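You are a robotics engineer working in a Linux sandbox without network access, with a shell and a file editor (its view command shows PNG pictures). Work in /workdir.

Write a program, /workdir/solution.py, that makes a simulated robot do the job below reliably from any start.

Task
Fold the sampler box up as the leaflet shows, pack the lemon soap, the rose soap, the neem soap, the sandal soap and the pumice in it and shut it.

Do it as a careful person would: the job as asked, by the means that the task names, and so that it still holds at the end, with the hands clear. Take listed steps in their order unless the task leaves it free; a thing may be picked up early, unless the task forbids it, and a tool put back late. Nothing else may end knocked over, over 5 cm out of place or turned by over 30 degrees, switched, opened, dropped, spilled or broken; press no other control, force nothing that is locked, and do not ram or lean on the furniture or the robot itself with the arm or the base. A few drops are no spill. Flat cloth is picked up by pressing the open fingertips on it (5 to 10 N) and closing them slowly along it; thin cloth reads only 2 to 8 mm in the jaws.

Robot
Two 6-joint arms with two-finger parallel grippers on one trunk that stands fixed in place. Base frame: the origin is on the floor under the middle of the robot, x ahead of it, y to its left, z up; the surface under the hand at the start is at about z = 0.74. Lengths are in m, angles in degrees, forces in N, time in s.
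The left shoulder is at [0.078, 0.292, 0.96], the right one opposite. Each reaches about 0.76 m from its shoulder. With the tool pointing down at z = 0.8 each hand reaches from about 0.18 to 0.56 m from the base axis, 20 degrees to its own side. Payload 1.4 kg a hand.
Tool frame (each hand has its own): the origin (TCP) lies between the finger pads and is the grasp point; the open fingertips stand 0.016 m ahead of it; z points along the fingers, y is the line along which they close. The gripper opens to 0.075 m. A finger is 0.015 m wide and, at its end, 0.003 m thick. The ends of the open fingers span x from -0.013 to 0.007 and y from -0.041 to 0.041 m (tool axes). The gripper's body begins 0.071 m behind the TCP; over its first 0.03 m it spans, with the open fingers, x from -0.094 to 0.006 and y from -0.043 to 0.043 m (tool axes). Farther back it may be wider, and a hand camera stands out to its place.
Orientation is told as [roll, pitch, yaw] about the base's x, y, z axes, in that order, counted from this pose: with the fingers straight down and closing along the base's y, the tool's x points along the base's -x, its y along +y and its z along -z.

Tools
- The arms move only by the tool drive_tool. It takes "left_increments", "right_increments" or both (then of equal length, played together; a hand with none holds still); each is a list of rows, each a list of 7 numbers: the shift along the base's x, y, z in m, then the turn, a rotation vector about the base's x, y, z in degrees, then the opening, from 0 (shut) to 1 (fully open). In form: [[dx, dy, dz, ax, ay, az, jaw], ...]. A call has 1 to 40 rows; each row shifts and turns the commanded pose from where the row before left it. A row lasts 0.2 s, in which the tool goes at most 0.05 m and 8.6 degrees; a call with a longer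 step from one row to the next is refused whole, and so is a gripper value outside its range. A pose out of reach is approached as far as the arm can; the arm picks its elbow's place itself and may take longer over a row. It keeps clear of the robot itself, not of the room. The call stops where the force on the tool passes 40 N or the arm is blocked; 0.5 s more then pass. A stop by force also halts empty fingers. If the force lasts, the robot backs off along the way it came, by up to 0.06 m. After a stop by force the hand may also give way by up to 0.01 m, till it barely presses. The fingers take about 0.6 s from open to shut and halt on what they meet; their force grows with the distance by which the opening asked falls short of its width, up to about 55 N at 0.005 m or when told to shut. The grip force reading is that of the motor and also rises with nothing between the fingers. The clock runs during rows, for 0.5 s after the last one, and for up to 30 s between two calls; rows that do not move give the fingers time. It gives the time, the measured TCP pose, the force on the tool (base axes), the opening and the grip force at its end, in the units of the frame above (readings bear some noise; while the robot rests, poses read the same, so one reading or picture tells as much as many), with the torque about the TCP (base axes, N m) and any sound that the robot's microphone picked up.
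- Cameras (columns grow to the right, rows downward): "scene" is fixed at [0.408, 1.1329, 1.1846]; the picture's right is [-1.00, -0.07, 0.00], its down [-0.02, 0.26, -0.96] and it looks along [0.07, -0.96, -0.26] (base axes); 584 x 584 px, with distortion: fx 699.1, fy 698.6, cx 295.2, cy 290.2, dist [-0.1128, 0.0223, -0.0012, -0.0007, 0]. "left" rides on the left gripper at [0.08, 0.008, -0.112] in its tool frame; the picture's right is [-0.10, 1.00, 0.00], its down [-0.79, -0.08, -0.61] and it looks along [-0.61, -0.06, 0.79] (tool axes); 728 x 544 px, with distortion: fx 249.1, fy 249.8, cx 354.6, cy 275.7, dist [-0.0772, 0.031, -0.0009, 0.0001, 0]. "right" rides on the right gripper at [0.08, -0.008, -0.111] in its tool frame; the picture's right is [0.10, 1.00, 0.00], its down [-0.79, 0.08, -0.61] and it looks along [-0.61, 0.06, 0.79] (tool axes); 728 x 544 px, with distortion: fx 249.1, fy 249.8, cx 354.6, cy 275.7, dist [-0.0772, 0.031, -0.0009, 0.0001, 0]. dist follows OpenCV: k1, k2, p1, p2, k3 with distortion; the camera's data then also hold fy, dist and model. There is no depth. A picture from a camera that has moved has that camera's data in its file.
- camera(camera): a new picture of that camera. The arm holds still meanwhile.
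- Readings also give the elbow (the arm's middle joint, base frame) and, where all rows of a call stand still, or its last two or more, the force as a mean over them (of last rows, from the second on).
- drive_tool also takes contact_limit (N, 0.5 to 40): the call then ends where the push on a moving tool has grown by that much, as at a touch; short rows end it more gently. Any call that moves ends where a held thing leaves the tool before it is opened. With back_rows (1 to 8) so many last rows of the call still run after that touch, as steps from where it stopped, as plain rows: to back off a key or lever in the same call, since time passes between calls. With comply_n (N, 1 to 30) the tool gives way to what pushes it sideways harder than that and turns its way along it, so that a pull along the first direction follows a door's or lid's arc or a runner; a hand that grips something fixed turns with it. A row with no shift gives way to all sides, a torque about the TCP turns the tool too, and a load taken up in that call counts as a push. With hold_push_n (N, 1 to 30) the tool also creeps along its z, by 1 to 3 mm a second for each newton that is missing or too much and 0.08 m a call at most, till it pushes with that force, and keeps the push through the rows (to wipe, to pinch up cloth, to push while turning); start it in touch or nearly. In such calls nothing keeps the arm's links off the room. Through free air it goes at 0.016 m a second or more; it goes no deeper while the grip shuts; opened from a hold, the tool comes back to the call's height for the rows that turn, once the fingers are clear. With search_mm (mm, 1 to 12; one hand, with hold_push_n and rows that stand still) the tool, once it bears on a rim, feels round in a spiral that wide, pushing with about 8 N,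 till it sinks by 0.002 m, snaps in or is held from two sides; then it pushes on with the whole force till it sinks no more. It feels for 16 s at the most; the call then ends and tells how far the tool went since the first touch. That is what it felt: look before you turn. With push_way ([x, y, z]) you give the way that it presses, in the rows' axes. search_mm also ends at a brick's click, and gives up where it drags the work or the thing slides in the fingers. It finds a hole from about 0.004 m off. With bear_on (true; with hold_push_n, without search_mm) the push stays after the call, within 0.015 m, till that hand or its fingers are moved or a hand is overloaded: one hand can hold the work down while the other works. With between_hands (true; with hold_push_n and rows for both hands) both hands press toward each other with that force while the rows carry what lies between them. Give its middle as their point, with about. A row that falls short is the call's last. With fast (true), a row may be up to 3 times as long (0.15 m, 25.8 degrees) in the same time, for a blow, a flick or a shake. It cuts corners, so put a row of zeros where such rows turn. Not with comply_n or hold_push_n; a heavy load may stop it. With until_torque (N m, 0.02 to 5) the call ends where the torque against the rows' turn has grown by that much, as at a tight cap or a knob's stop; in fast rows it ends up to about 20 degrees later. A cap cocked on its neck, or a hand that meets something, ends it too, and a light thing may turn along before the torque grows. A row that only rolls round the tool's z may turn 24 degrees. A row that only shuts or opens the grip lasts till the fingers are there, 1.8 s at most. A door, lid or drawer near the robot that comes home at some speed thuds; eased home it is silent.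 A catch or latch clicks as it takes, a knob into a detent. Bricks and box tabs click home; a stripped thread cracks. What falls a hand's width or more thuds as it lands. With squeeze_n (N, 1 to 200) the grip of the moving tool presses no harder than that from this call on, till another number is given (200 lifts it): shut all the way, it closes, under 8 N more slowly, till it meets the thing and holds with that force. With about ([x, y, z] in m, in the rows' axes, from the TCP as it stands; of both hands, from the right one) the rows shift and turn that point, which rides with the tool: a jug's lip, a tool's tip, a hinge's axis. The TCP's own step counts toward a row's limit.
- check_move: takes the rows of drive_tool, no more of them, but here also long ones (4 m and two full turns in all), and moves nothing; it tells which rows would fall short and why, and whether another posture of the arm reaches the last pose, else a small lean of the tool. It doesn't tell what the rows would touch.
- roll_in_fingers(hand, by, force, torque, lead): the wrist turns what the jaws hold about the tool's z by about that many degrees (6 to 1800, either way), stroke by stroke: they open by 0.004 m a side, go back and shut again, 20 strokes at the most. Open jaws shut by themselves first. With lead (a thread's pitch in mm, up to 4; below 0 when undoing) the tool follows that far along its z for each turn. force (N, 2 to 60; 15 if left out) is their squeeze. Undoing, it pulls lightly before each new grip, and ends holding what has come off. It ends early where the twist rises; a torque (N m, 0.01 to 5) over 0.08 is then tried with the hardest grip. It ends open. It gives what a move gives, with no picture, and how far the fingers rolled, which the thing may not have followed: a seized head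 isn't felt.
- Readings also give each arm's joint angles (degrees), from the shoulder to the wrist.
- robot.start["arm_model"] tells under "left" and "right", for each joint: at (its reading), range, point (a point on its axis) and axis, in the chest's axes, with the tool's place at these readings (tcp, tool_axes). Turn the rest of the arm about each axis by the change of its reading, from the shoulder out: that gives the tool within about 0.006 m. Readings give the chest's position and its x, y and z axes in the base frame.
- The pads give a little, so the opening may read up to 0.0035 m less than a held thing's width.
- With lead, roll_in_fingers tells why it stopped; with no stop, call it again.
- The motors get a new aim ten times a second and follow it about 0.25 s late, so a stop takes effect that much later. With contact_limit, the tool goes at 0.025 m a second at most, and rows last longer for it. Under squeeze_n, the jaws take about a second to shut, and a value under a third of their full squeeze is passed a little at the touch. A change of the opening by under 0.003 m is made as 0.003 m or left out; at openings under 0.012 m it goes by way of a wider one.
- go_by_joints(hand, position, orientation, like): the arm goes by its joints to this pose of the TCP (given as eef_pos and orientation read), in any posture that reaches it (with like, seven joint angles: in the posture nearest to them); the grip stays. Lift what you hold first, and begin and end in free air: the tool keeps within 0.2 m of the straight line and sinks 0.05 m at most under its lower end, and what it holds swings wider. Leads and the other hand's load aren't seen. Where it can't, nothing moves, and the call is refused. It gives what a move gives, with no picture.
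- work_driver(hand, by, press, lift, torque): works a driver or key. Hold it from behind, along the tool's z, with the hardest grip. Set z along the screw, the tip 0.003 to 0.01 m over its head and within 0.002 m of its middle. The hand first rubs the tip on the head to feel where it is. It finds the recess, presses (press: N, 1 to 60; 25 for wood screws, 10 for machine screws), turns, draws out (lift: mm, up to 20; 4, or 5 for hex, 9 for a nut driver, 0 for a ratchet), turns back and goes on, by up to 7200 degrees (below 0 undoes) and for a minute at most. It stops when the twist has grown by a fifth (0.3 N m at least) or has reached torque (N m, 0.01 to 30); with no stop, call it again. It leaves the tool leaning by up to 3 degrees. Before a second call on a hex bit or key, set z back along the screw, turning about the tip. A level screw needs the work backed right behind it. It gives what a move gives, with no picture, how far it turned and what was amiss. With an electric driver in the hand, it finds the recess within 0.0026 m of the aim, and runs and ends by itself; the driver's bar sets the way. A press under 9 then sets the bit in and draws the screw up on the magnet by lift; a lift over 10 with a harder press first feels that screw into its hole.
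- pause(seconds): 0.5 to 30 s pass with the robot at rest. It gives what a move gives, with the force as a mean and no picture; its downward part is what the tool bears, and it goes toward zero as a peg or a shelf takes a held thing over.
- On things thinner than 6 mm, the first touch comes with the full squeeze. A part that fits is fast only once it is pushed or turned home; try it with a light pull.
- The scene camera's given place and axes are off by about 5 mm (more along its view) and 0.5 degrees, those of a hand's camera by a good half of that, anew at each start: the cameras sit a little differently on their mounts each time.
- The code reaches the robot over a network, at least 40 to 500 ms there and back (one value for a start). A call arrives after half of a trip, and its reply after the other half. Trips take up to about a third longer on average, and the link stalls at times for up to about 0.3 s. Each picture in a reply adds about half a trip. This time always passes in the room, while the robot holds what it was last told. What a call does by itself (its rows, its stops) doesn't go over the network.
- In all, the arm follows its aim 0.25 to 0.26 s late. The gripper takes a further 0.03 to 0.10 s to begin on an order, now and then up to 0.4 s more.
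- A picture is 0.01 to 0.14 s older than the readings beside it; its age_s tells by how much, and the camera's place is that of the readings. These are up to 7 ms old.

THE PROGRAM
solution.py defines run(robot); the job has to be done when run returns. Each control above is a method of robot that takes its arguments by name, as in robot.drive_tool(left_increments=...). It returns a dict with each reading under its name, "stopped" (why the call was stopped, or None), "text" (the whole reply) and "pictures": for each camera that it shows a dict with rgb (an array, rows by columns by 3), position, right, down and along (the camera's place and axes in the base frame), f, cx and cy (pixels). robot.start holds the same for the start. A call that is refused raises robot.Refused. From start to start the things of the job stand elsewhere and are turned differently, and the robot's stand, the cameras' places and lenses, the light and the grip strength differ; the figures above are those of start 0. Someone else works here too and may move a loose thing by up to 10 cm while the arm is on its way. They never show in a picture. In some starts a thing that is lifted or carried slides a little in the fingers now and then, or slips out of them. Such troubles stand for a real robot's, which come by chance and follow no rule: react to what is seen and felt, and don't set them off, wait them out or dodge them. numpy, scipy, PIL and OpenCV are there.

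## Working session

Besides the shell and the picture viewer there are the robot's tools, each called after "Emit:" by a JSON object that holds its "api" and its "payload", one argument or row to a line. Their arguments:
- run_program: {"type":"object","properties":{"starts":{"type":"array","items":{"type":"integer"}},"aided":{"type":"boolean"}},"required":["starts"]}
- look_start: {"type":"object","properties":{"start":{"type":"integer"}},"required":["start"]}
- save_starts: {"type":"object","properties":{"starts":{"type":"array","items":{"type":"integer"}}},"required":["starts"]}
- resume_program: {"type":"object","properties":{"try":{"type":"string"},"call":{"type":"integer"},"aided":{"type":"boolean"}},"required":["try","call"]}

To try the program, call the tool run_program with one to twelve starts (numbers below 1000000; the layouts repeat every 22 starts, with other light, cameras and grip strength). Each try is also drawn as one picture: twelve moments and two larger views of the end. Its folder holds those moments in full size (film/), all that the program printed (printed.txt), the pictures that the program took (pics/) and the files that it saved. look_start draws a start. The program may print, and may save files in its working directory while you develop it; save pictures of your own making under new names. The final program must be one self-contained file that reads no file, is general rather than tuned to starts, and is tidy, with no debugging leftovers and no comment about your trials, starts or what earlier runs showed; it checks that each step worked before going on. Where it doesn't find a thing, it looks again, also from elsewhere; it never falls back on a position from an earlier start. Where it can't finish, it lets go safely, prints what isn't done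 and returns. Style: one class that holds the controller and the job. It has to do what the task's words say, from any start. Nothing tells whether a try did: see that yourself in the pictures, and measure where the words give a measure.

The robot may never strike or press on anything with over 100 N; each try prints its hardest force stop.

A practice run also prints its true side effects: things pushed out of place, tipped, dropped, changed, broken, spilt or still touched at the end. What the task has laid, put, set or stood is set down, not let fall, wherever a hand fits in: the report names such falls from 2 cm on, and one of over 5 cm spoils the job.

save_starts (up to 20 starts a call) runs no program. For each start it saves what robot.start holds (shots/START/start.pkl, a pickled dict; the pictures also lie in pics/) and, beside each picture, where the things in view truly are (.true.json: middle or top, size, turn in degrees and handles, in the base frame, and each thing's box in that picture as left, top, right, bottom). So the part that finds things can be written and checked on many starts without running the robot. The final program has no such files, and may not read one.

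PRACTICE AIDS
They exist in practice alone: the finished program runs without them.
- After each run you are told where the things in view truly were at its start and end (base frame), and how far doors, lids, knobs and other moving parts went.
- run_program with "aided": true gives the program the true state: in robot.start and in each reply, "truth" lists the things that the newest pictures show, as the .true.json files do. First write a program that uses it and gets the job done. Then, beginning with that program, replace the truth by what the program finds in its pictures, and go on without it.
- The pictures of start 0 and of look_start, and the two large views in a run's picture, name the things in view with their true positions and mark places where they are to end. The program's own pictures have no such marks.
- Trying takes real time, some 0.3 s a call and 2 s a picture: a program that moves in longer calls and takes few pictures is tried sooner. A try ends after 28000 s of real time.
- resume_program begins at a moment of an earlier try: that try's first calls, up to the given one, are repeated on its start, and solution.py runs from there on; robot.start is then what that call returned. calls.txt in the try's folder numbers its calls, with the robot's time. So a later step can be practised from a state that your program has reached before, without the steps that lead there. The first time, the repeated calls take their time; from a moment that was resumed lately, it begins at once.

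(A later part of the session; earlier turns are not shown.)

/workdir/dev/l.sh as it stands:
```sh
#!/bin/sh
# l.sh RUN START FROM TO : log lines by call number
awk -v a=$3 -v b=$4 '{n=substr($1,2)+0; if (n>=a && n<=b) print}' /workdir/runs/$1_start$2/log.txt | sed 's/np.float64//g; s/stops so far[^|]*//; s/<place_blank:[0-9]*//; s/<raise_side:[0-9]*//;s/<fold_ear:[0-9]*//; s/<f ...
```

```bash
cd /workdir && F='park\|inspect:4\|approach:2\|hold'; W=150 X=$F dev/l.sh 086 5 126 143;  W=150 X=$F dev/l.sh 086 5 170 184; echo; W=150 X=$F dev/l.sh 086 13 170 184; echo;  W=150 X=$F dev/l.sh 086 12 118 166
```

```text
#131 approach:4 LOOK left ok 156/181 s4 0.1s [361,-43,0 e-6,+4,-0.1] sl91 fl-28 bl89 sr89 fr-31~ br89
#132 fold_ear:23 l@-82,113,33 w0.0 F-1,1,1 [361,-43,0] sl91 fl-28 br89 
#133 fold_ear:24 l@-65,68,36 w47.7 F-3,-1,1 [365,-35,-3] sl92 fl84 br89 
#134 fold_ear:25 l@-56,71,37 w28.9 F-5,0,3 [369,-31,-5] sl92 fl90 br89 
#135 fold_ear:27 l@-51,70,37 w14.4 F-2,-2,4 [369,-29,-5] sl92 fl102 br89 
#136 fold_ear:28 [369,-29,-5] sl92 fl104 br89 
#137 fold_ear:29 l@-63,55,36 w50.0 F1,-0,2 [369,-29,-5] sl91 fl80 br89 
#138 fold_ear:30 l@-63,56,77 w50.0 F1,0,-1 [369,-29,-5] sl90 fl61 br89 
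#143 inspect:5 LOOK left ok 299/312 s22 0.2s [369,-29,-5 e-4,+4,-0.1] sl90 fl61 bl89 sr89 fr-31 br89
#143 ===== fold a left ear in [369,-29,-5 e-4,+4,-0.1] sl90 fl61 bl89 sr89 fr-31 br89
#175 approach:4 LOOK right ok 179/198 s3 0.1s [363,-39,1 e-5,+3,-0.4] sl91 fl88~ bl89 sr89 fr-31 br89
#176 fold_ear:23 r@-71,-121,35 w0.0 F1,1,1 [363,-39,1] bl89 sr89 fr-31 
#177 fold_ear:24 r@-66,-69,35 w48.1 F-3,1,3 [367,-47,4] bl89 sr92 fr85 
#178 fold_ear:25 r@-57,-71,37 w29.2 F-5,-0,5 [371,-52,6] bl89 sr92 fr89 
#179 fold_ear:27 r@-55,-71,37 w14.1 F-3,3,7 [372,-53,7] bl89 sr92 fr94 
#180 fold_ear:28 [372,-53,7] bl89 sr92 fr94 
#181 fold_ear:29 r@-65,-59,35 w50.3 F-0,0,0 [373,-54,7] fl88 bl89 fr73 
#182 fold_ear:30 r@-62,-57,78 w50.3 F-1,-1,0 [373,-54,7] fl88 bl89 sr92 fr55 

#174 approach:4 LOOK right ok 175/191 s13 0.1s [363,56,0 e-6,-8,-0.7] sl92 fl90~ bl92 sr90 fr-22 br92
#175 fold_ear:23 r@-78,-113,36 w0.0 F-0,-0,2 [363,56,0] bl92 sr90 fr-22 
#176 fold_ear:24 r@-54,-67,35 w48.0 F-1,1,1 [364,53,1] bl92 sr92 fr108 
#177 fold_ear:25 r@-41,-70,34 w28.5 F-0,1,1 [363,55,0] bl92 sr92 fr140 br92 
#178 fold_ear:27 r@-40,-73,33 w20.8 F-2,-1,1 [363,56,0] bl92 sr92 fr152 br92 
#179 fold_ear:28 [363,57,-1] bl92 sr92 fr153 br92 
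#180 fold_ear:29 r@-61,-57,32 w49.8 F0,-1,0 [363,57,-1] bl92 sr91 fr106 
#181 fold_ear:30 r@-63,-57,77 w49.8 F0,1,-2 [363,57,-1] fl90 bl92 sr90 fr91 

#123 approach:4 LOOK left ok 183/184 s4 0.1s [379,-49,-3 e-2,+3,-0.1] sl90 fl-24 bl92 sr90 fr-33~ br90
#124 fold_ear:23 l@-80,115,35 w0.0 F1,-1,-0 [379,-49,-3] sl90 fl-24 br90 
#125 fold_ear:24 l@-58,69,35 w48.6 F-1,-1,1 [380,-46,-4] sl92 fl107 br90 
#126 fold_ear:25 l@-43,70,35 w28.7 F-4,1,2 [379,-47,-4] sl92 fl137 bl92 br90 
#127 fold_ear:27 l@-41,72,34 w21.7 F0,-1,0 [379,-48,-3] sl92 fl149 bl92 br90 
#128 fold_ear:28 [379,-48,-3] sl92 fl149 bl92 br90 
#129 fold_ear:29 l@-63,58,33 w49.7 F0,-2,1 [379,-48,-3] sl91 fl102 br90 
#130 fold_ear:30 l@-63,57,77 w49.7 F2,-1,0 [379,-48,-3] sl91 fl87 br90 
#135 inspect:5 LOOK left ok 295/312 s2 0.2s [379,-48,-3 e-1,+1,-0.5] sl91 fl87 bl92 sr90 fr-32 br90
#135 ===== fold a right ear in [379,-48,-3 e-1,+1,-0.5] sl91 fl87 bl92 sr90 fr-32 br90
#135 TROUBLE RuntimeError('a place is out of reach')
#136 unpinch:3<let_go:10 l@1,40,165 w74.5 F-1,1,-0 [379,-48,-3] sl91 fl87 bl92 sr90 fr-32 br90 
#139 inspect:5 LOOK right ok 267/312 s2 0.1s [379,-48,-3 e+0,+1,-0.4] sl91 fl87 bl92 sr90 fr-32 br90
#139 ===== fold a right ear in [379,-48,-3 e+0,+1,-0.4] sl91 fl87 bl92 sr90 fr-32 br90
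#141 approach:4<grip_side:4 LOOK right ok 227/244 s5 0.1s [379,-48,-3 e+1,+1,-0.5] sl91 fl87 bl92 sr90 fr-32 br90
#142 grip_side:5 r@0,-81,23 w33.9 F-0,0,1 [379,-48,-3] sl91 fl87 bl92 sr90 fr-32 br90 
#143 pinch:1<grip_side:6 r@-0,-81,22 w2.1 F-1,-1,1 [379,-48,-3] sl90 fl87 bl92 sr90 fr-32 br90 
#144 grip_side:10 r@1,-81,22 w2.1 F2,-0,4 [371,-47,-1] sl90 fl87 bl92 sr90 fr-32 br90 
#145 unpinch:3 r@6,-83,74 w32.2 F1,1,-1 [371,-47,-1] sl90 fl87 bl92 sr90 fr-32 br90 
#146 place_blank:12 LOOK right ok 223/241 s7 0.1s [371,-47,-1 e+0,+1,-0.2] sl90 fl87 bl92 sr90 fr-32 br90
#153 approach:4 LOOK right ok 183/196 s3 0.1s [371,-47,-1 e-1,+1,-0.2] sl90 fl87~ bl92 sr90 fr-32 br90
#154 fold_ear:23 r@-72,-119,32 w0.0 F-1,-0,0 [371,-47,-1] bl92 sr90 fr-32 
#155 fold_ear:24 r@-69,-68,35 w48.3 F-4,2,4 [376,-56,2] bl92 sr92 fr80 
#156 fold_ear:25 r@-58,-69,36 w29.0 F-5,-0,4 [380,-61,5] bl92 sr92 fr86 
#157 fold_ear:27 r@-55,-71,36 w14.3 F-5,2,6 [383,-64,6] bl92 sr92 fr89 
#158 fold_ear:28 [383,-64,6] bl92 sr92 fr89 
#159 fold_ear:29 r@-64,-60,32 w50.4 F0,-1,1 [384,-66,7] fl87 bl92 fr71 
#160 fold_ear:30 r@-62,-58,75 w50.4 F-1,-1,-1 [384,-66,7] fl87 bl92 fr51 
#165 inspect:5 LOOK right ok 308/321 s38 0.2s [384,-66,7 e-1,+3,-0.1] sl90 fl87 bl92 sr92 fr51 br90
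#166 END [384,-66,7 e-1,+3,-0.1] sl90 fl87 bl92 sr92 fr51 br90~
```

```bash
cd /workdir && F='park\|inspect:4\|approach:2\|hold'; W=150 X=$F dev/l.sh 086 13 206 250; echo;  W=150 X=$F dev/l.sh 086 5 233 246
```

```text
#206 grip_side:10<lock_front:24 l@14,82,24 w2.0 F-3,0,-0 [400,53,-1] F21 sl90 fl89 bl92 sr90 fr90 br92 
#207 lock_front:25 l@16,83,21 w2.0 F-1,-1,15 [401,53,-1] F21 sl90 fl89 bl92 sr90 fr90 br92 
#209 approach:4<lock_front:33 LOOK right ok 174/196 s8 0.1s [401,54,-1 e-4,-9,-0.0] F21 sl90 fl89 bl92 sr90~ fr90 br92
#210 lock_front:36 r@-170,-32,15 w0.0 F-2,-0,3 [401,54,-1] F17 sl90 fl89 bl92 fr90 br92 
#211 lock_front:37 r@-66,-33,95 w0.0 F-0,1,-0 [401,54,0] F84 T7 I6 sl90 fl89 bl92 sr90 fr90 
#212 lock_front:39 r@-46,-32,50 w47.8 F-1,-1,3 [402,53,0] F90 T66 I13 sl90 fl90 bl92 sr90 fr90 
#213 lock_front:40 r@-51,-32,32 w32.0 F-1,-1,4 [401,54,0] F88 T97 I36 sl90 fl90 bl92 sr90 fr90 br92 
#214 lock_front:44 r@-52,-29,17 w30.7 F-1,-1,4 [401,54,0] F89 T97 I52 sl90 fl90 bl92 sr90 fr90 br92 
#215 lock_front:47 r@-56,-29,16 w22.5 F-0,0,3 [401,54,0] F89 T96 I63 sl90 fl90 bl92 sr90 fr90 
#216 lock_front:47 r@-56,-29,16 w18.0 F-1,-0,3 [401,54,0] F90 T80 I86 sl90 fl90 bl92 sr90 fr90 
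#217 lock_front:47 r@-59,-30,16 w8.5 F-0,2,5 [402,54,0] F90 T69 I111 sl90 fl90 bl92 sr90 fr90 
#218 lock_front:48 r@-62,-30,13 w8.5 F1,0,19 [402,54,0] F90 T70 I110 sl90 fl90 bl92 sr90 fr90 
#219 lock_front:50 r@-62,-30,13 w8.5 F-1,-0,18 [402,54,0] F90 T70 I110 sl90 fl90 bl92 sr90 fr90 
#220 lock_front:50 r@-62,-30,13 w8.5 F-1,-1,19 [402,54,0] F90 T70 I110 sl90 fl90 bl92 sr90 fr90 
#221 lock_front:50 r@-61,-31,13 w8.5 F-1,-3,21 [402,54,0] F90 T70 I110 sl90 fl90 bl92 sr90 fr90 
#222 lock_front:50 r@-61,-31,12 w8.5 F-2,-3,24 [402,54,0] F90 T70 I110 sl90 fl90 bl92 sr90 fr90 
#223 lock_front:58 r@-58,-32,93 w29.5 F1,1,-1 [402,54,0] F52 T55 I64 sl90 fl89 bl92 sr90 fr89 
#224 unpinch:3<lock_front:59 l@27,88,72 w32.0 F-0,-1,-1 [402,54,0] F52 T55 I64 sl90 fl89 bl92 sr90 fr89 
#228 inspect:5<lock_front:61 LOOK right ok 310/335 s6 0.4s [402,54,0 e-4,-8,-0.6] F52(46) T55(72) I64(105) sl90 fl89 bl92 sr90 fr89 br92
#228 ===== lock the front wall [402,54,0 e-4,-8,-0.6] F52(46) T55(72) I64(105) sl90 fl89 bl92 sr90 fr89 br92
#231 approach:4<grip_side:4 LOOK left ok 230/260 s5 0.3s [402,54,0 e-4,-8,-0.5] F52(48) T55(69) I64(105) sl90 fl89 bl92 sr90~ fr89 br92
#232 grip_side:5<lock_front:24 l@14,82,23 w34.3 F-1,-1,0 [402,54,0] F52 T55 I64 sl90 fl89 bl92 fr89 br92 
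#233 pinch:1<grip_side:6 l@14,82,23 w2.0 F0,-0,0 [401,54,-1] F52 T55 I64 sl90 fl89 bl92 fr89 br92 
#234 grip_side:10<lock_front:24 l@14,82,23 w2.0 F2,-1,3 [400,54,-1] F52 T55 I64 sl90 fl89 bl92 fr89 br92 
#235 lock_front:25 l@15,82,21 w2.0 F0,-1,12 [400,54,0] F52 T55 I64 sl90 fl89 bl92 fr89 br92 
#237 approach:4<lock_front:33 LOOK right ok 228/252 s4 0.1s [400,54,0 e-1,-8,-0.4] F52(49) T55(68) I64(105) sl90 fl89 bl92 sr90~ fr89 br92
#238 lock_front:36 r@-109,-40,76 w0.0 F0,-1,0 [400,54,0] F52 T55 I64 sl90 fl89 bl92 sr90 fr89 
#239 lock_front:37 r@-39,-42,85 w0.0 F-0,-2,-0 [400,54,0] F52 T55 I64 sl90 fl89 bl92 sr90 fr89 
#240 lock_front:39 r@-56,-45,41 w47.5 F-1,-0,2 [401,55,0] F23 T77 I85 sl90 fl102 bl92 sr89 fr101 
#241 lock_front:40 r@-50,-40,29 w33.0 F-2,-1,0 [401,55,0] F26 T77 I92 sl90 fl101 bl92 sr88 fr101 br92 
#242 lock_front:44 r@-53,-40,15 w30.0 F0,0,2 [401,55,0] F33 T84 I96 sl90 fl98 bl92 sr88 fr98 br92 
#243 lock_front:47 r@-55,-40,13 w15.0 F2,2,0 [401,55,0] F35 T82 I96 sl90 fl99 bl92 sr87 fr99 br92 
#244 lock_front:47 r@-60,-42,13 w2.5 F-1,0,0 [402,55,1] F24 T78 I102 sl91 fl92 bl92 sr87 fr92 
#245 lock_front:47 r@-60,-42,13 w2.0 F-1,-1,-0 [402,55,1] F24 T78 I102 sl91 fl92 bl92 sr87 fr92 
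#246 lock_front:48 r@-61,-43,10 w2.0 F2,2,15 [402,55,1] F25 T77 I104 sl90 fl92 bl92 sr88 fr92 
#247 lock_front:50 r@-61,-42,9 w2.5 F1,3,10 [402,55,1] F26 T77 I104 sl90 fl92 bl92 sr89 fr92 
#248 lock_front:50 r@-61,-42,7 w2.7 F-0,1,9 [402,55,1] F34 T80 I104 sl90 fl92 bl92 sr92 fr92 
#249 lock_front:50 r@-61,-42,7 w2.7 F-0,1,12 [402,55,1] F34 T80 I104 sl90 fl92 bl92 sr92 fr92 
#250 lock_front:50 r@-61,-42,6 w3.0 F0,1,13 [402,55,1] F36 T80 I104 sl90 fl91 bl92 sr92 fr92 

#234 approach:4<lock_front:33 LOOK left ok 196/216 s9 0.1s [383,-40,0 e-3,+4,-0.0] F22 sl90~ fl88 bl89 sr91 fr88 br88
#235 lock_front:36 l@-171,38,12 w0.0 F-2,-0,2 [383,-40,-1] F17 fl88 bl89 sr91 fr88 br88 
#236 lock_front:37 l@-65,40,91 w0.0 F-3,1,0 [384,-40,-1] F85 T7 I6 sl90 fl89 sr91 fr89 br88 
#237 lock_front:39 l@-48,40,46 w47.4 F-1,1,4 [386,-39,-2] F90 T73 I12 sl90 fl90 sr91 fr90 br88 
#238 lock_front:40 l@-47,39,29 w30.0 F-2,2,4 [385,-39,-2] F90 T98 I40 sl90 fl90 bl89 sr91 fr90 br88 
#239 lock_front:44 l@-49,35,16 w30.3 F1,-0,4 [385,-39,-2] F90 T98 I51 sl90 fl90 bl89 sr91 fr90 br88 
#240 lock_front:47 l@-53,35,14 w23.3 F-0,1,6 [385,-39,-2] F89 T97 I62 sl90 fl90 sr91 fr90 br88 
#241 lock_front:47 l@-53,37,14 w18.9 F-2,0,4 [385,-39,-2] F89 T83 I82 sl90 fl90 sr91 fr90 br88 
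#242 lock_front:47 l@-57,37,14 w8.5 F-1,3,7 [386,-39,-2] F90 T69 I111 sl90 fl90 sr91 fr90 br88 
#243 lock_front:48 l@-60,37,12 w8.5 F2,1,22 [386,-39,-2] F90 T70 I110 sl90 fl90 sr91 fr90 br88 
#244 lock_front:50 l@-60,37,12 w8.9 F0,2,19 [386,-39,-2] F90 T71 I109 sl90 fl90 sr91 fr90 br88 
#245 lock_front:50 l@-60,37,10 w9.2 F-1,1,16 [386,-39,-2] F90 T81 I100 sl90 fl90 sr91 fr90 br88 !heard: click, click
#246 lock_front:58 l@-61,41,89 w30.0 F0,0,-2 [386,-39,-2] 
```

```bash
cd /workdir && F='park\|inspect:4'; W=160 X=$F dev/l.sh 086 5 443 482
```

```text
#443 seek:6<find_soaps:3 SPOT sandal soap box 203/224 m0.79 [387. -81.] 0 h18 true [392. -86.  12.] 0 (25, -43, False) [367,-42,-1 e-4,+2,+0.8] B40~ L18 P58 wl1
#443 ===== shut the lid [367,-42,-1 e-4,+2,+0.8] B40~ L18 P58 wl101~ wr103
#445 approach:2<shut_lid:31 l@168,113,187 w0.0 F-2,-0,-0 [367,-42,-1] B40 L18 P58 wl101 wr103 
#446 approach:4<shut_lid:31 LOOK left ok 195/199 s2 0.1s [367,-42,-1 e-4,+2,+0.8] B40 L18 P58 wl101 wr103
#447 shut_lid:33 l@166,14,168 w0.0 F-2,1,-1 [367,-42,-1] B40 L18 P58 wl101 wr103 
#448 shut_lid:34 l@-48,12,128 w0.0 F-0,-1,-0 [367,-42,-1] L46 P69 wl101 wr103 
#449 approach:2<shut_lid:37 r@65,-155,113 w0.0 F-1,1,-1 [367,-42,-1] B40 wr103 
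#450 approach:4<shut_lid:37 LOOK right ok 215/251 s4 0.3s [367,-42,-1 e-5,+1,+2.2] B40(93) L46~(87) P69~(55) wl101~ wr103
#451 shut_lid:38 r@35,-57,84 w0.0 F0,0,0 [367,-42,-1] B40 L18 wr103 
#452 servo:2<shut_lid:39 r@25,-58,73 w0.0 F-1,1,2 [367,-42,-1] B40 L18 wr103 
#453 servo:5<shut_lid:39 r@32,-54,78 w0.0 F-1,0,0 [367,-42,-1] B40 L18 wr103 
#454 shut_lid:40 l@-35,24,126 w61.8 F-1,0,0 [367,-42,-1] B40 L18 wr103 
#455 shut_lid:42 LOOK left ok 165/234 s7 0.4s [367,-42,-1 e-5,+0,+0.7] B40(97) L18(88) P69~(56) wl101~(101?) wr103(104?)
#456 shut_lid:43 l@-35,23,104 w61.8 F-0,0,1 [367,-42,-1] B40 wr103 
#457 shut_lid:44 l@-37,24,94 w61.8 F0,-1,1 [367,-42,-1] B40 wr103 
#458 shut_lid:45 r@88,16,41 w0.0 F0,0,0 [367,-42,-1] B35 L16 wl101 
#459 shut_lid:46 r@70,15,38 w0.0 F0,-0,-1 [367,-42,-1] B35 L16 
#460 servo:2<shut_lid:50 l@-20,26,86 w45.1 F-0,-1,1 r@59,14,38 w0.0 F2,-0,-1 [367,-42,-1] B35 L16 
#461 servo:5<shut_lid:50 l@-27,21,86 w45.1 F1,-0,-1 r@68,17,41 w0.0 F-3,0,0 [367,-42,-1] B35 L16 
#462 shut_lid:52 l@-29,29,63 w45.1 F-1,1,-0 r@59,14,38 w0.0 F1,1,-0 [367,-42,-1] B35 L16 
#463 shut_lid:54 l@-40,27,60 w50.7 F-0,1,1 r@66,15,41 w0.0 F-1,-1,0 [358,-41,2] B35 L16 
#464 shut_lid:56 l@-44,28,54 w60.7 F-2,2,0 [349,-39,4] B36 L16 
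#465 shut_lid:57 [349,-39,4] B36 L16 
#466 shut_lid:58 r@89,15,40 w0.0 F-3,-1,1 [349,-39,4] B32 L15 wr102 
#467 shut_lid:59 l@-44,24,71 w60.7 F0,-0,-0 [349,-39,5] B32 L15 wr102 
#468 shut_lid:60 l@-43,23,140 w60.7 F-1,0,-1 [349,-39,5] B32 L15 P52 wl101 wr102 
#469 shut_lid:61 r@89,15,128 w0.0 F-1,1,-1 [349,-39,5] B33 L14 P51 wl101 wr100 
#472 inspect:5<shut_lid:63 LOOK left ok 138/141 s15 0.2s [349,-39,5 e-4,+1,-0.3] B33(88?) L14(88?) P51~(85?) wl101(101?) wr100~(104?)
#475 inspect:5<shut_lid:63 LOOK right ok 117/138 s1 0.2s [349,-39,5 e-4,+1,-0.2] B33(88?) L14~(88?) P51~(85?) wl101~(101?) wr100(104?)
#479 inspect:5<shut_lid:63 LOOK left ok 148/160 s6 0.2s [349,-39,5 e-4,+1,-0.2] B33(88?) L14~(88?) P51~(85?) wl101(101?) wr100~(104?)
#482 inspect:5<shut_lid:63 LOOK right ok 135/154 s0 0.3s [349,-39,5 e-4,+1,-0.2] B33(88?) L14~(88?) P51~(85?) wl101~(101?) wr100(104?)
#482 ===== shut the lid [349,-39,5 e-4,+1,-0.2] B33(88?) L14~(88?) P51~(85?) wl101~(101?) wr100(104?)
```

```bash
cd /workdir && wc prog/* && cat prog/f_tray.py
```

```text
  318  1997 13338 prog/a_geo.py
  233  1577 12281 prog/b_see.py
  139   899  7025 prog/c_find.py
  386  2467 19342 prog/d_ctl.py
  292  2005 16407 prog/e_table.py
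  205  1401 10492 prog/f_tray.py
  195  1229 10434 prog/g_lid.py
   71   337  3414 prog/h_job.py
 1839 11912 92733 total
    # ------------------------------------------------------------ the tray

    def hold_down(self, s, u, v, lean=30):
        """Presses the card to the table with a shut hand. Gives its goal as a function of the side force to bear."""
        way = Way(vec(max(u, self.near_edge + 12 - self.origin[0]), s * v, 2), sideways(s, lean), 0, vec(4, 0, 16))
        self.park(-s)
        self.approach(s, shifted(way, z=80))
        self.move({s: [shifted(way, z=18), shifted(way, z=2)]})
        spot = self.aim(s, way)

        def brace(force=0, down=20):
            return self.pushing(s, spot, (0, force, -down), way.point)

        self.move({s: [brace(-2 * s)]}, step=5)
        self.doubt(1.5, 1)
        return brace

    def unhold(self, s, brace):
        goal = brace(down=0)
        self.move({s: [goal]}, step=6)
        self.move({s: [goal._replace(p=goal.p - 95 * goal.R[:, 2])]})
        self.doubt(4, 3)

    def raise_side(self, s):
        """Pries a side wall up by its edge, folds it far over and lets it spring back to upright."""
        def at(v, z, lean=0, inward=0, up=0):
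            return Way(vec(45, s * v, z), upright(s * lean), 0, vec(-2, -s * 2.5, 16), (0, -s * inward, up))

        def edge(a, lean, inward=0, up=0, below=0, r=49):
            c, n = cs(a)
            return at(81.5 + r * c + 1.5 * n, 1.5 + r * n - 1.5 * c - below, lean, inward, up)

        def face(a, force=0):
            return edge(a, 20, force * cs(a)[1], force * cs(a)[0], r=38)

        def by_pad(way):
            return Way(way.place - 75 * EX, upright(s * 4), 75, vec(-2, s * 37.5, 16), way.push)

        self.place_blank()
        brace, start = self.hold_down(-s, -30, 28, 35), self.angle('side', s)
        self.approach(s, by_pad(at(140, 35)) if start < 7 else at(141, 35 + 49 * cs(start)[1]))
        self.expect(('side', s), 90, 32)
        for end in SIDES:
            self.expect(('ear', s, end), -15, 14)
        if start < 7:
            self.move({s: [by_pad(at(136, 20)), by_pad(at(136, 5))]})
            self.move({s: [by_pad(at(*row)) for row in ((134, -1), (130.5, -1, 0, 2, -7), (130.5, -1, 0, 13, -7))],
                       -s: [brace(), brace(), brace(9 * s)]}, step=3)
            self.move({s: [by_pad(edge(a, 0, 13)) for a in (4, 12, 20, 26, 32)]}, step=1.3)
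            away = [by_pad(way) for way in (edge(30, 0, 2), at(130, 20), at(139, 18), at(141, 35))]
            self.move({s: away + [at(141, 35, 10)], -s: [brace()]}, step=8)
        self.move({s: [at(138, 1.5 + 30 * cs(max(0, start - 8))[1], 10)]}, step=10)
        if start < 40:
            self.move({s: [edge(max(7, start), 10, 3, 0, 5)], -s: [brace()]}, step=4)
            path = [edge(a, 10, 8, 1, 5) for a in (10, 20, 30, 40) if a > start]
            self.move({s: path, -s: [brace(6 * s)]}, step=2.5)
            if s * (path[-1].place - self.tip(s, path[-1].point))[1] > 14:
                self.expect(('side', s), 5, 8)
                raise RuntimeError('the finger slid off the edge')
        over = [(50, 10, 6, 0, 5), (60, 10, 5, 0, 6), (75, 10, 4, 0, 8), (85, 15, 4, 0, 11)]
        over = [edge(*row) for row in over if row[0] > start - 12] + [face(a, 4) for a in (100, 112, 124, 136)]
        self.move({s: over, -s: [brace(3 * s)]}, step=6)
        self.move({s: [face(a, 8) for a in (144, 152, 161)]}, step=3)
        self.pause(8)
        self.move({s: [face(a) for a in (140, 120, 100, 80, 60)] + [at(115, 75, 10)]}, step=15)
        self.unhold(-s, brace)
        self.inspect(s)

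    def fold_ear(self, s, end):
        """Sweeps an ear round with one finger, then folds it far over between the fingers and lets it spring back."""
        def sweep(a):
            c, n = cs(a)
            along, outward = vec(end * c, -s * n, 0), vec(end * n, s * c, 0)
            low = np.clip((75 - a) / 45, 0, 1) * (end > 0)
            R, jaw = upright(s * 25 * low), np.clip(1.8 * a - 80, 0, min(58, 132 - 0.7 * a))
            finger = finger_points(jaw, [-s]) @ R.T
            height = 33 - 19 * low - finger[0, 2]
            touch = foremost(finger[finger[:, 2] + height < 50], -outward)
            place = vec(end * 61, s * 81.5, 0) + (38 + 7 * low) * along + 1.5 * outward - touch
            return Way(vec(*place[:2], height), R, jaw, TIP, -np.clip(1 + a / 55, 0, 2.5) * outward)

        def fork(deep, jaw, force=0):
            return Way(vec(end * (front - deep), s * (82 - jaw / 2), 33), upright(), jaw, TIP, (-end * force, 0, 0))

        front = 78 if end < 0 else 66
        self.place_blank()
        brace, start = self.hold_down(-s, *((140, 60) if end < 0 else (-95, 45))), self.angle('ear', s, end)
        path = [sweep(a) for a in range(-60, 121, 15) if a > min(start, 95) - 30]
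        self.approach(s, shifted(path[0], 0, s * 10, 72 - path[0].place[2]))
        self.expect(('ear', s, end), 90, 45)
        self.expect(('side', s), 90, 5)
        self.move({s: [shifted(path[0])]})
        self.move({s: path}, step=7)
        self.move({s: [fork(26, 33.6, 3), fork(30, 28.7, 3)]}, step=5)
        deep = front - end * self.tip(s, TIP)[0]
        self.move({s: [fork(30, 4 + 0.53 * np.clip(deep, 20, 42), 3)]}, step=5)
        self.pause(6)
        self.move({s: [fork(28, 28), fork(20, 38), fork(14, 50)]}, step=12)
        self.rise(s, 45)
        self.unhold(-s, brace)
        self.inspect(s)

    def grip_side(self, s, stage, u, pitch):
        """Takes the box by a side wall to its place for a stage. Gives the hand's goal for tipping it forward."""
        way = Way(vec(u, s * 81.5, 23), upright(0, pitch), 34)
        self.park(-s)
        self.approach(s, shifted(way, z=62))
        self.move({s: [way]})
        self.pinch(s, way)
        self.state[:2], self.state[5] = (self.stage_x(stage, self.work_y), self.work_y), 0
        self.doubt(2, 1)
        self.reframe()
        self.move({s: [way._replace(jaw=0)]}, step=12, swing=4)
        spot, edge = self.aim(s, way), self.origin + self.axes @ FRONT_EDGE

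        def tipping(a, force=(0, 0, 0)):
            R = turn(-a * self.axes[:, 1])
            return self.pushing(s, Goal(edge + R @ (spot.p - edge), R @ spot.R, 0), force)

        return tipping

    def pinch(self, s, way):
        self.move({s: [way._replace(jaw=0)]}, squeeze_n=200)
        if not 1.2 < self.width(s) < 6:
            raise RuntimeError('the fingers missed the card')

    def unpinch(self, s, jaw=32):
        """Opens the fingers where they are and draws them back."""
        goal = Goal(*self.read_pose(s), jaw)
        self.move({s: [goal, goal, goal._replace(p=goal.p - 55 * goal.R[:, 2])]}, squeeze_n=200)

    def crease_front(self):
        """Tips the tray over the front crease, so that the front wall comes back with it and stands off the table."""
        s = -self.far
        tipping = self.grip_side(s, 'front', 0, 17)
        self.expect('front', 24, 12)
        self.move({s: [tipping(a, (0, 0, -5)) for a in range(5, 46, 5)]}, step=8)
        self.pause(4)
        self.move({s: [tipping(a, (0, 0, -3)) for a in range(40, -1, -5)] + [tipping(0, (0, 0, -10))]}, step=8)
        self.unpinch(s)
        self.doubt(8, 3, 1.5)
        self.inspect(-s)

    def lock_front(self):
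        """Raises the front wall, rolls its top and the inner wall over the ears and presses the tabs home."""
        s = self.far

        def outside(a, b, c, r):
            ways = [vec(-cs(t)[0], 0, cs(t)[1]) for t in (a, a + b, a + b + c, a + b + c - 90)]
            return vec(-64.5, s * 42, 1.5) + vec(49.1, 6.6, r, 1.5) @ ways, -ways[3]

        def finger(place, jaw=0, push=None, pitch=0):
            return Way(place, sideways(s, 23, pitch), jaw, vec(3, s * jaw / 2, 16), push)

        def lifting(a, force=2.5):
            place, inward = outside(a, 0, 0, 45.8)
            place = np.maximum(place - (4.7, 0, 13), (-999, -999, 2))
            return finger(place, 0, force * inward, -np.clip((a - 30) / 2, 0, 10))

        def rolling(b, c, pitch, jaw=None, force=4, a=90):
            place, inward = outside(a, max(b, top), c, 33)
            place = place - 2.5 * EX * (b + c < 85)
            return finger(place, (place[0] + 67.5) / cs(pitch)[0] if jaw is None else jaw, force * inward, pitch)

        def jaws(u, z, jaw, down=0):
            return Way(vec(u, s * 42, z), sideways(s, 23), jaw, vec(3, 0, 16), (0, 0, -down))

        tipping = self.grip_side(-s, 'front', 15, 12)
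        self.move({-s: [tipping(0, (0, 0, -15))]}, step=8)
        self.doubt(2, 1)
        front, top = self.angle('front'), min(self.angle('top'), 40)
        if self.folded('front', 78):
            self.approach(s, jaws(-54, 100, 40))
        else:
            angles = min(front, 55) - 8, *np.linspace(min(front, 55), 60, 4), 70, 80
            path = [lifting(a) if top < 15 else rolling(0, 5, -20, 0, 2, a) for a in angles]
            self.approach(s, shifted(path[0], -8, 0, 110 - path[0].place[2]))
            for fold, angle, sigma in (('front', 55, 20), ('top', 35, 25), ('inner', 5, 4)):
                self.expect(fold, angle, sigma)
            self.move({s: [shifted(path[0])]})
            self.move({s: path[1:] + [rolling(0, 0, -20, 0, 3)]}, step=6)
            rows = (15, 5, -24, 0), (28, 9, -28, 30), (40, 12, -28, 62), (55, 17, -28, 62), (65, 20, -28)
            self.move({s: [rolling(*row) for row in rows]}, step=4)
            self.move({s: [rolling(80, 25, -22, None, 5), rolling(85, 40, -12, None, 5), rolling(85, 55, 0, None, 0)]},
                      step=4, swing=4)
        for fold, angle, sigma in (('front', 85, 20), ('top', 72, 4), ('inner', 105, 4)):
            self.expect(fold, angle, sigma)
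        self.move({s: [jaws(-54, 20, 31), jaws(-54, 11, 31)]}, step=6)
        self.clicks = 0
        for squeeze in (15, 30, 200):
            self.move({s: [jaws(-58, 11, 0)]}, squeeze_n=squeeze)
        self.move({s: [jaws(-60, 10, 0, 15)]}, step=2)
        for squeeze, z in ((20, 10), (12, 9), (8, 8), (5, 7)):
            self.move({s: [jaws(-60, z, 0, 15)]}, squeeze_n=squeeze)
            if self.clicks >= 2:
                break
        self.locked = self.clicks > 0
        if self.locked:
            for fold, angle in zip(FOLDS, (0, 90, 81, 99, None, None, None, 90, 90, 90, None, 90, 90, 90, None)):
                if angle:
                    self.expect(fold, angle, 1.5)
        self.move({s: [jaws(-60, 9, 0), jaws(-60, 9, 30), jaws(-60, 90, 30)]}, squeeze_n=200)
        self.unpinch(-s)
        self.doubt(5, 2)
        self.inspect(s)
```

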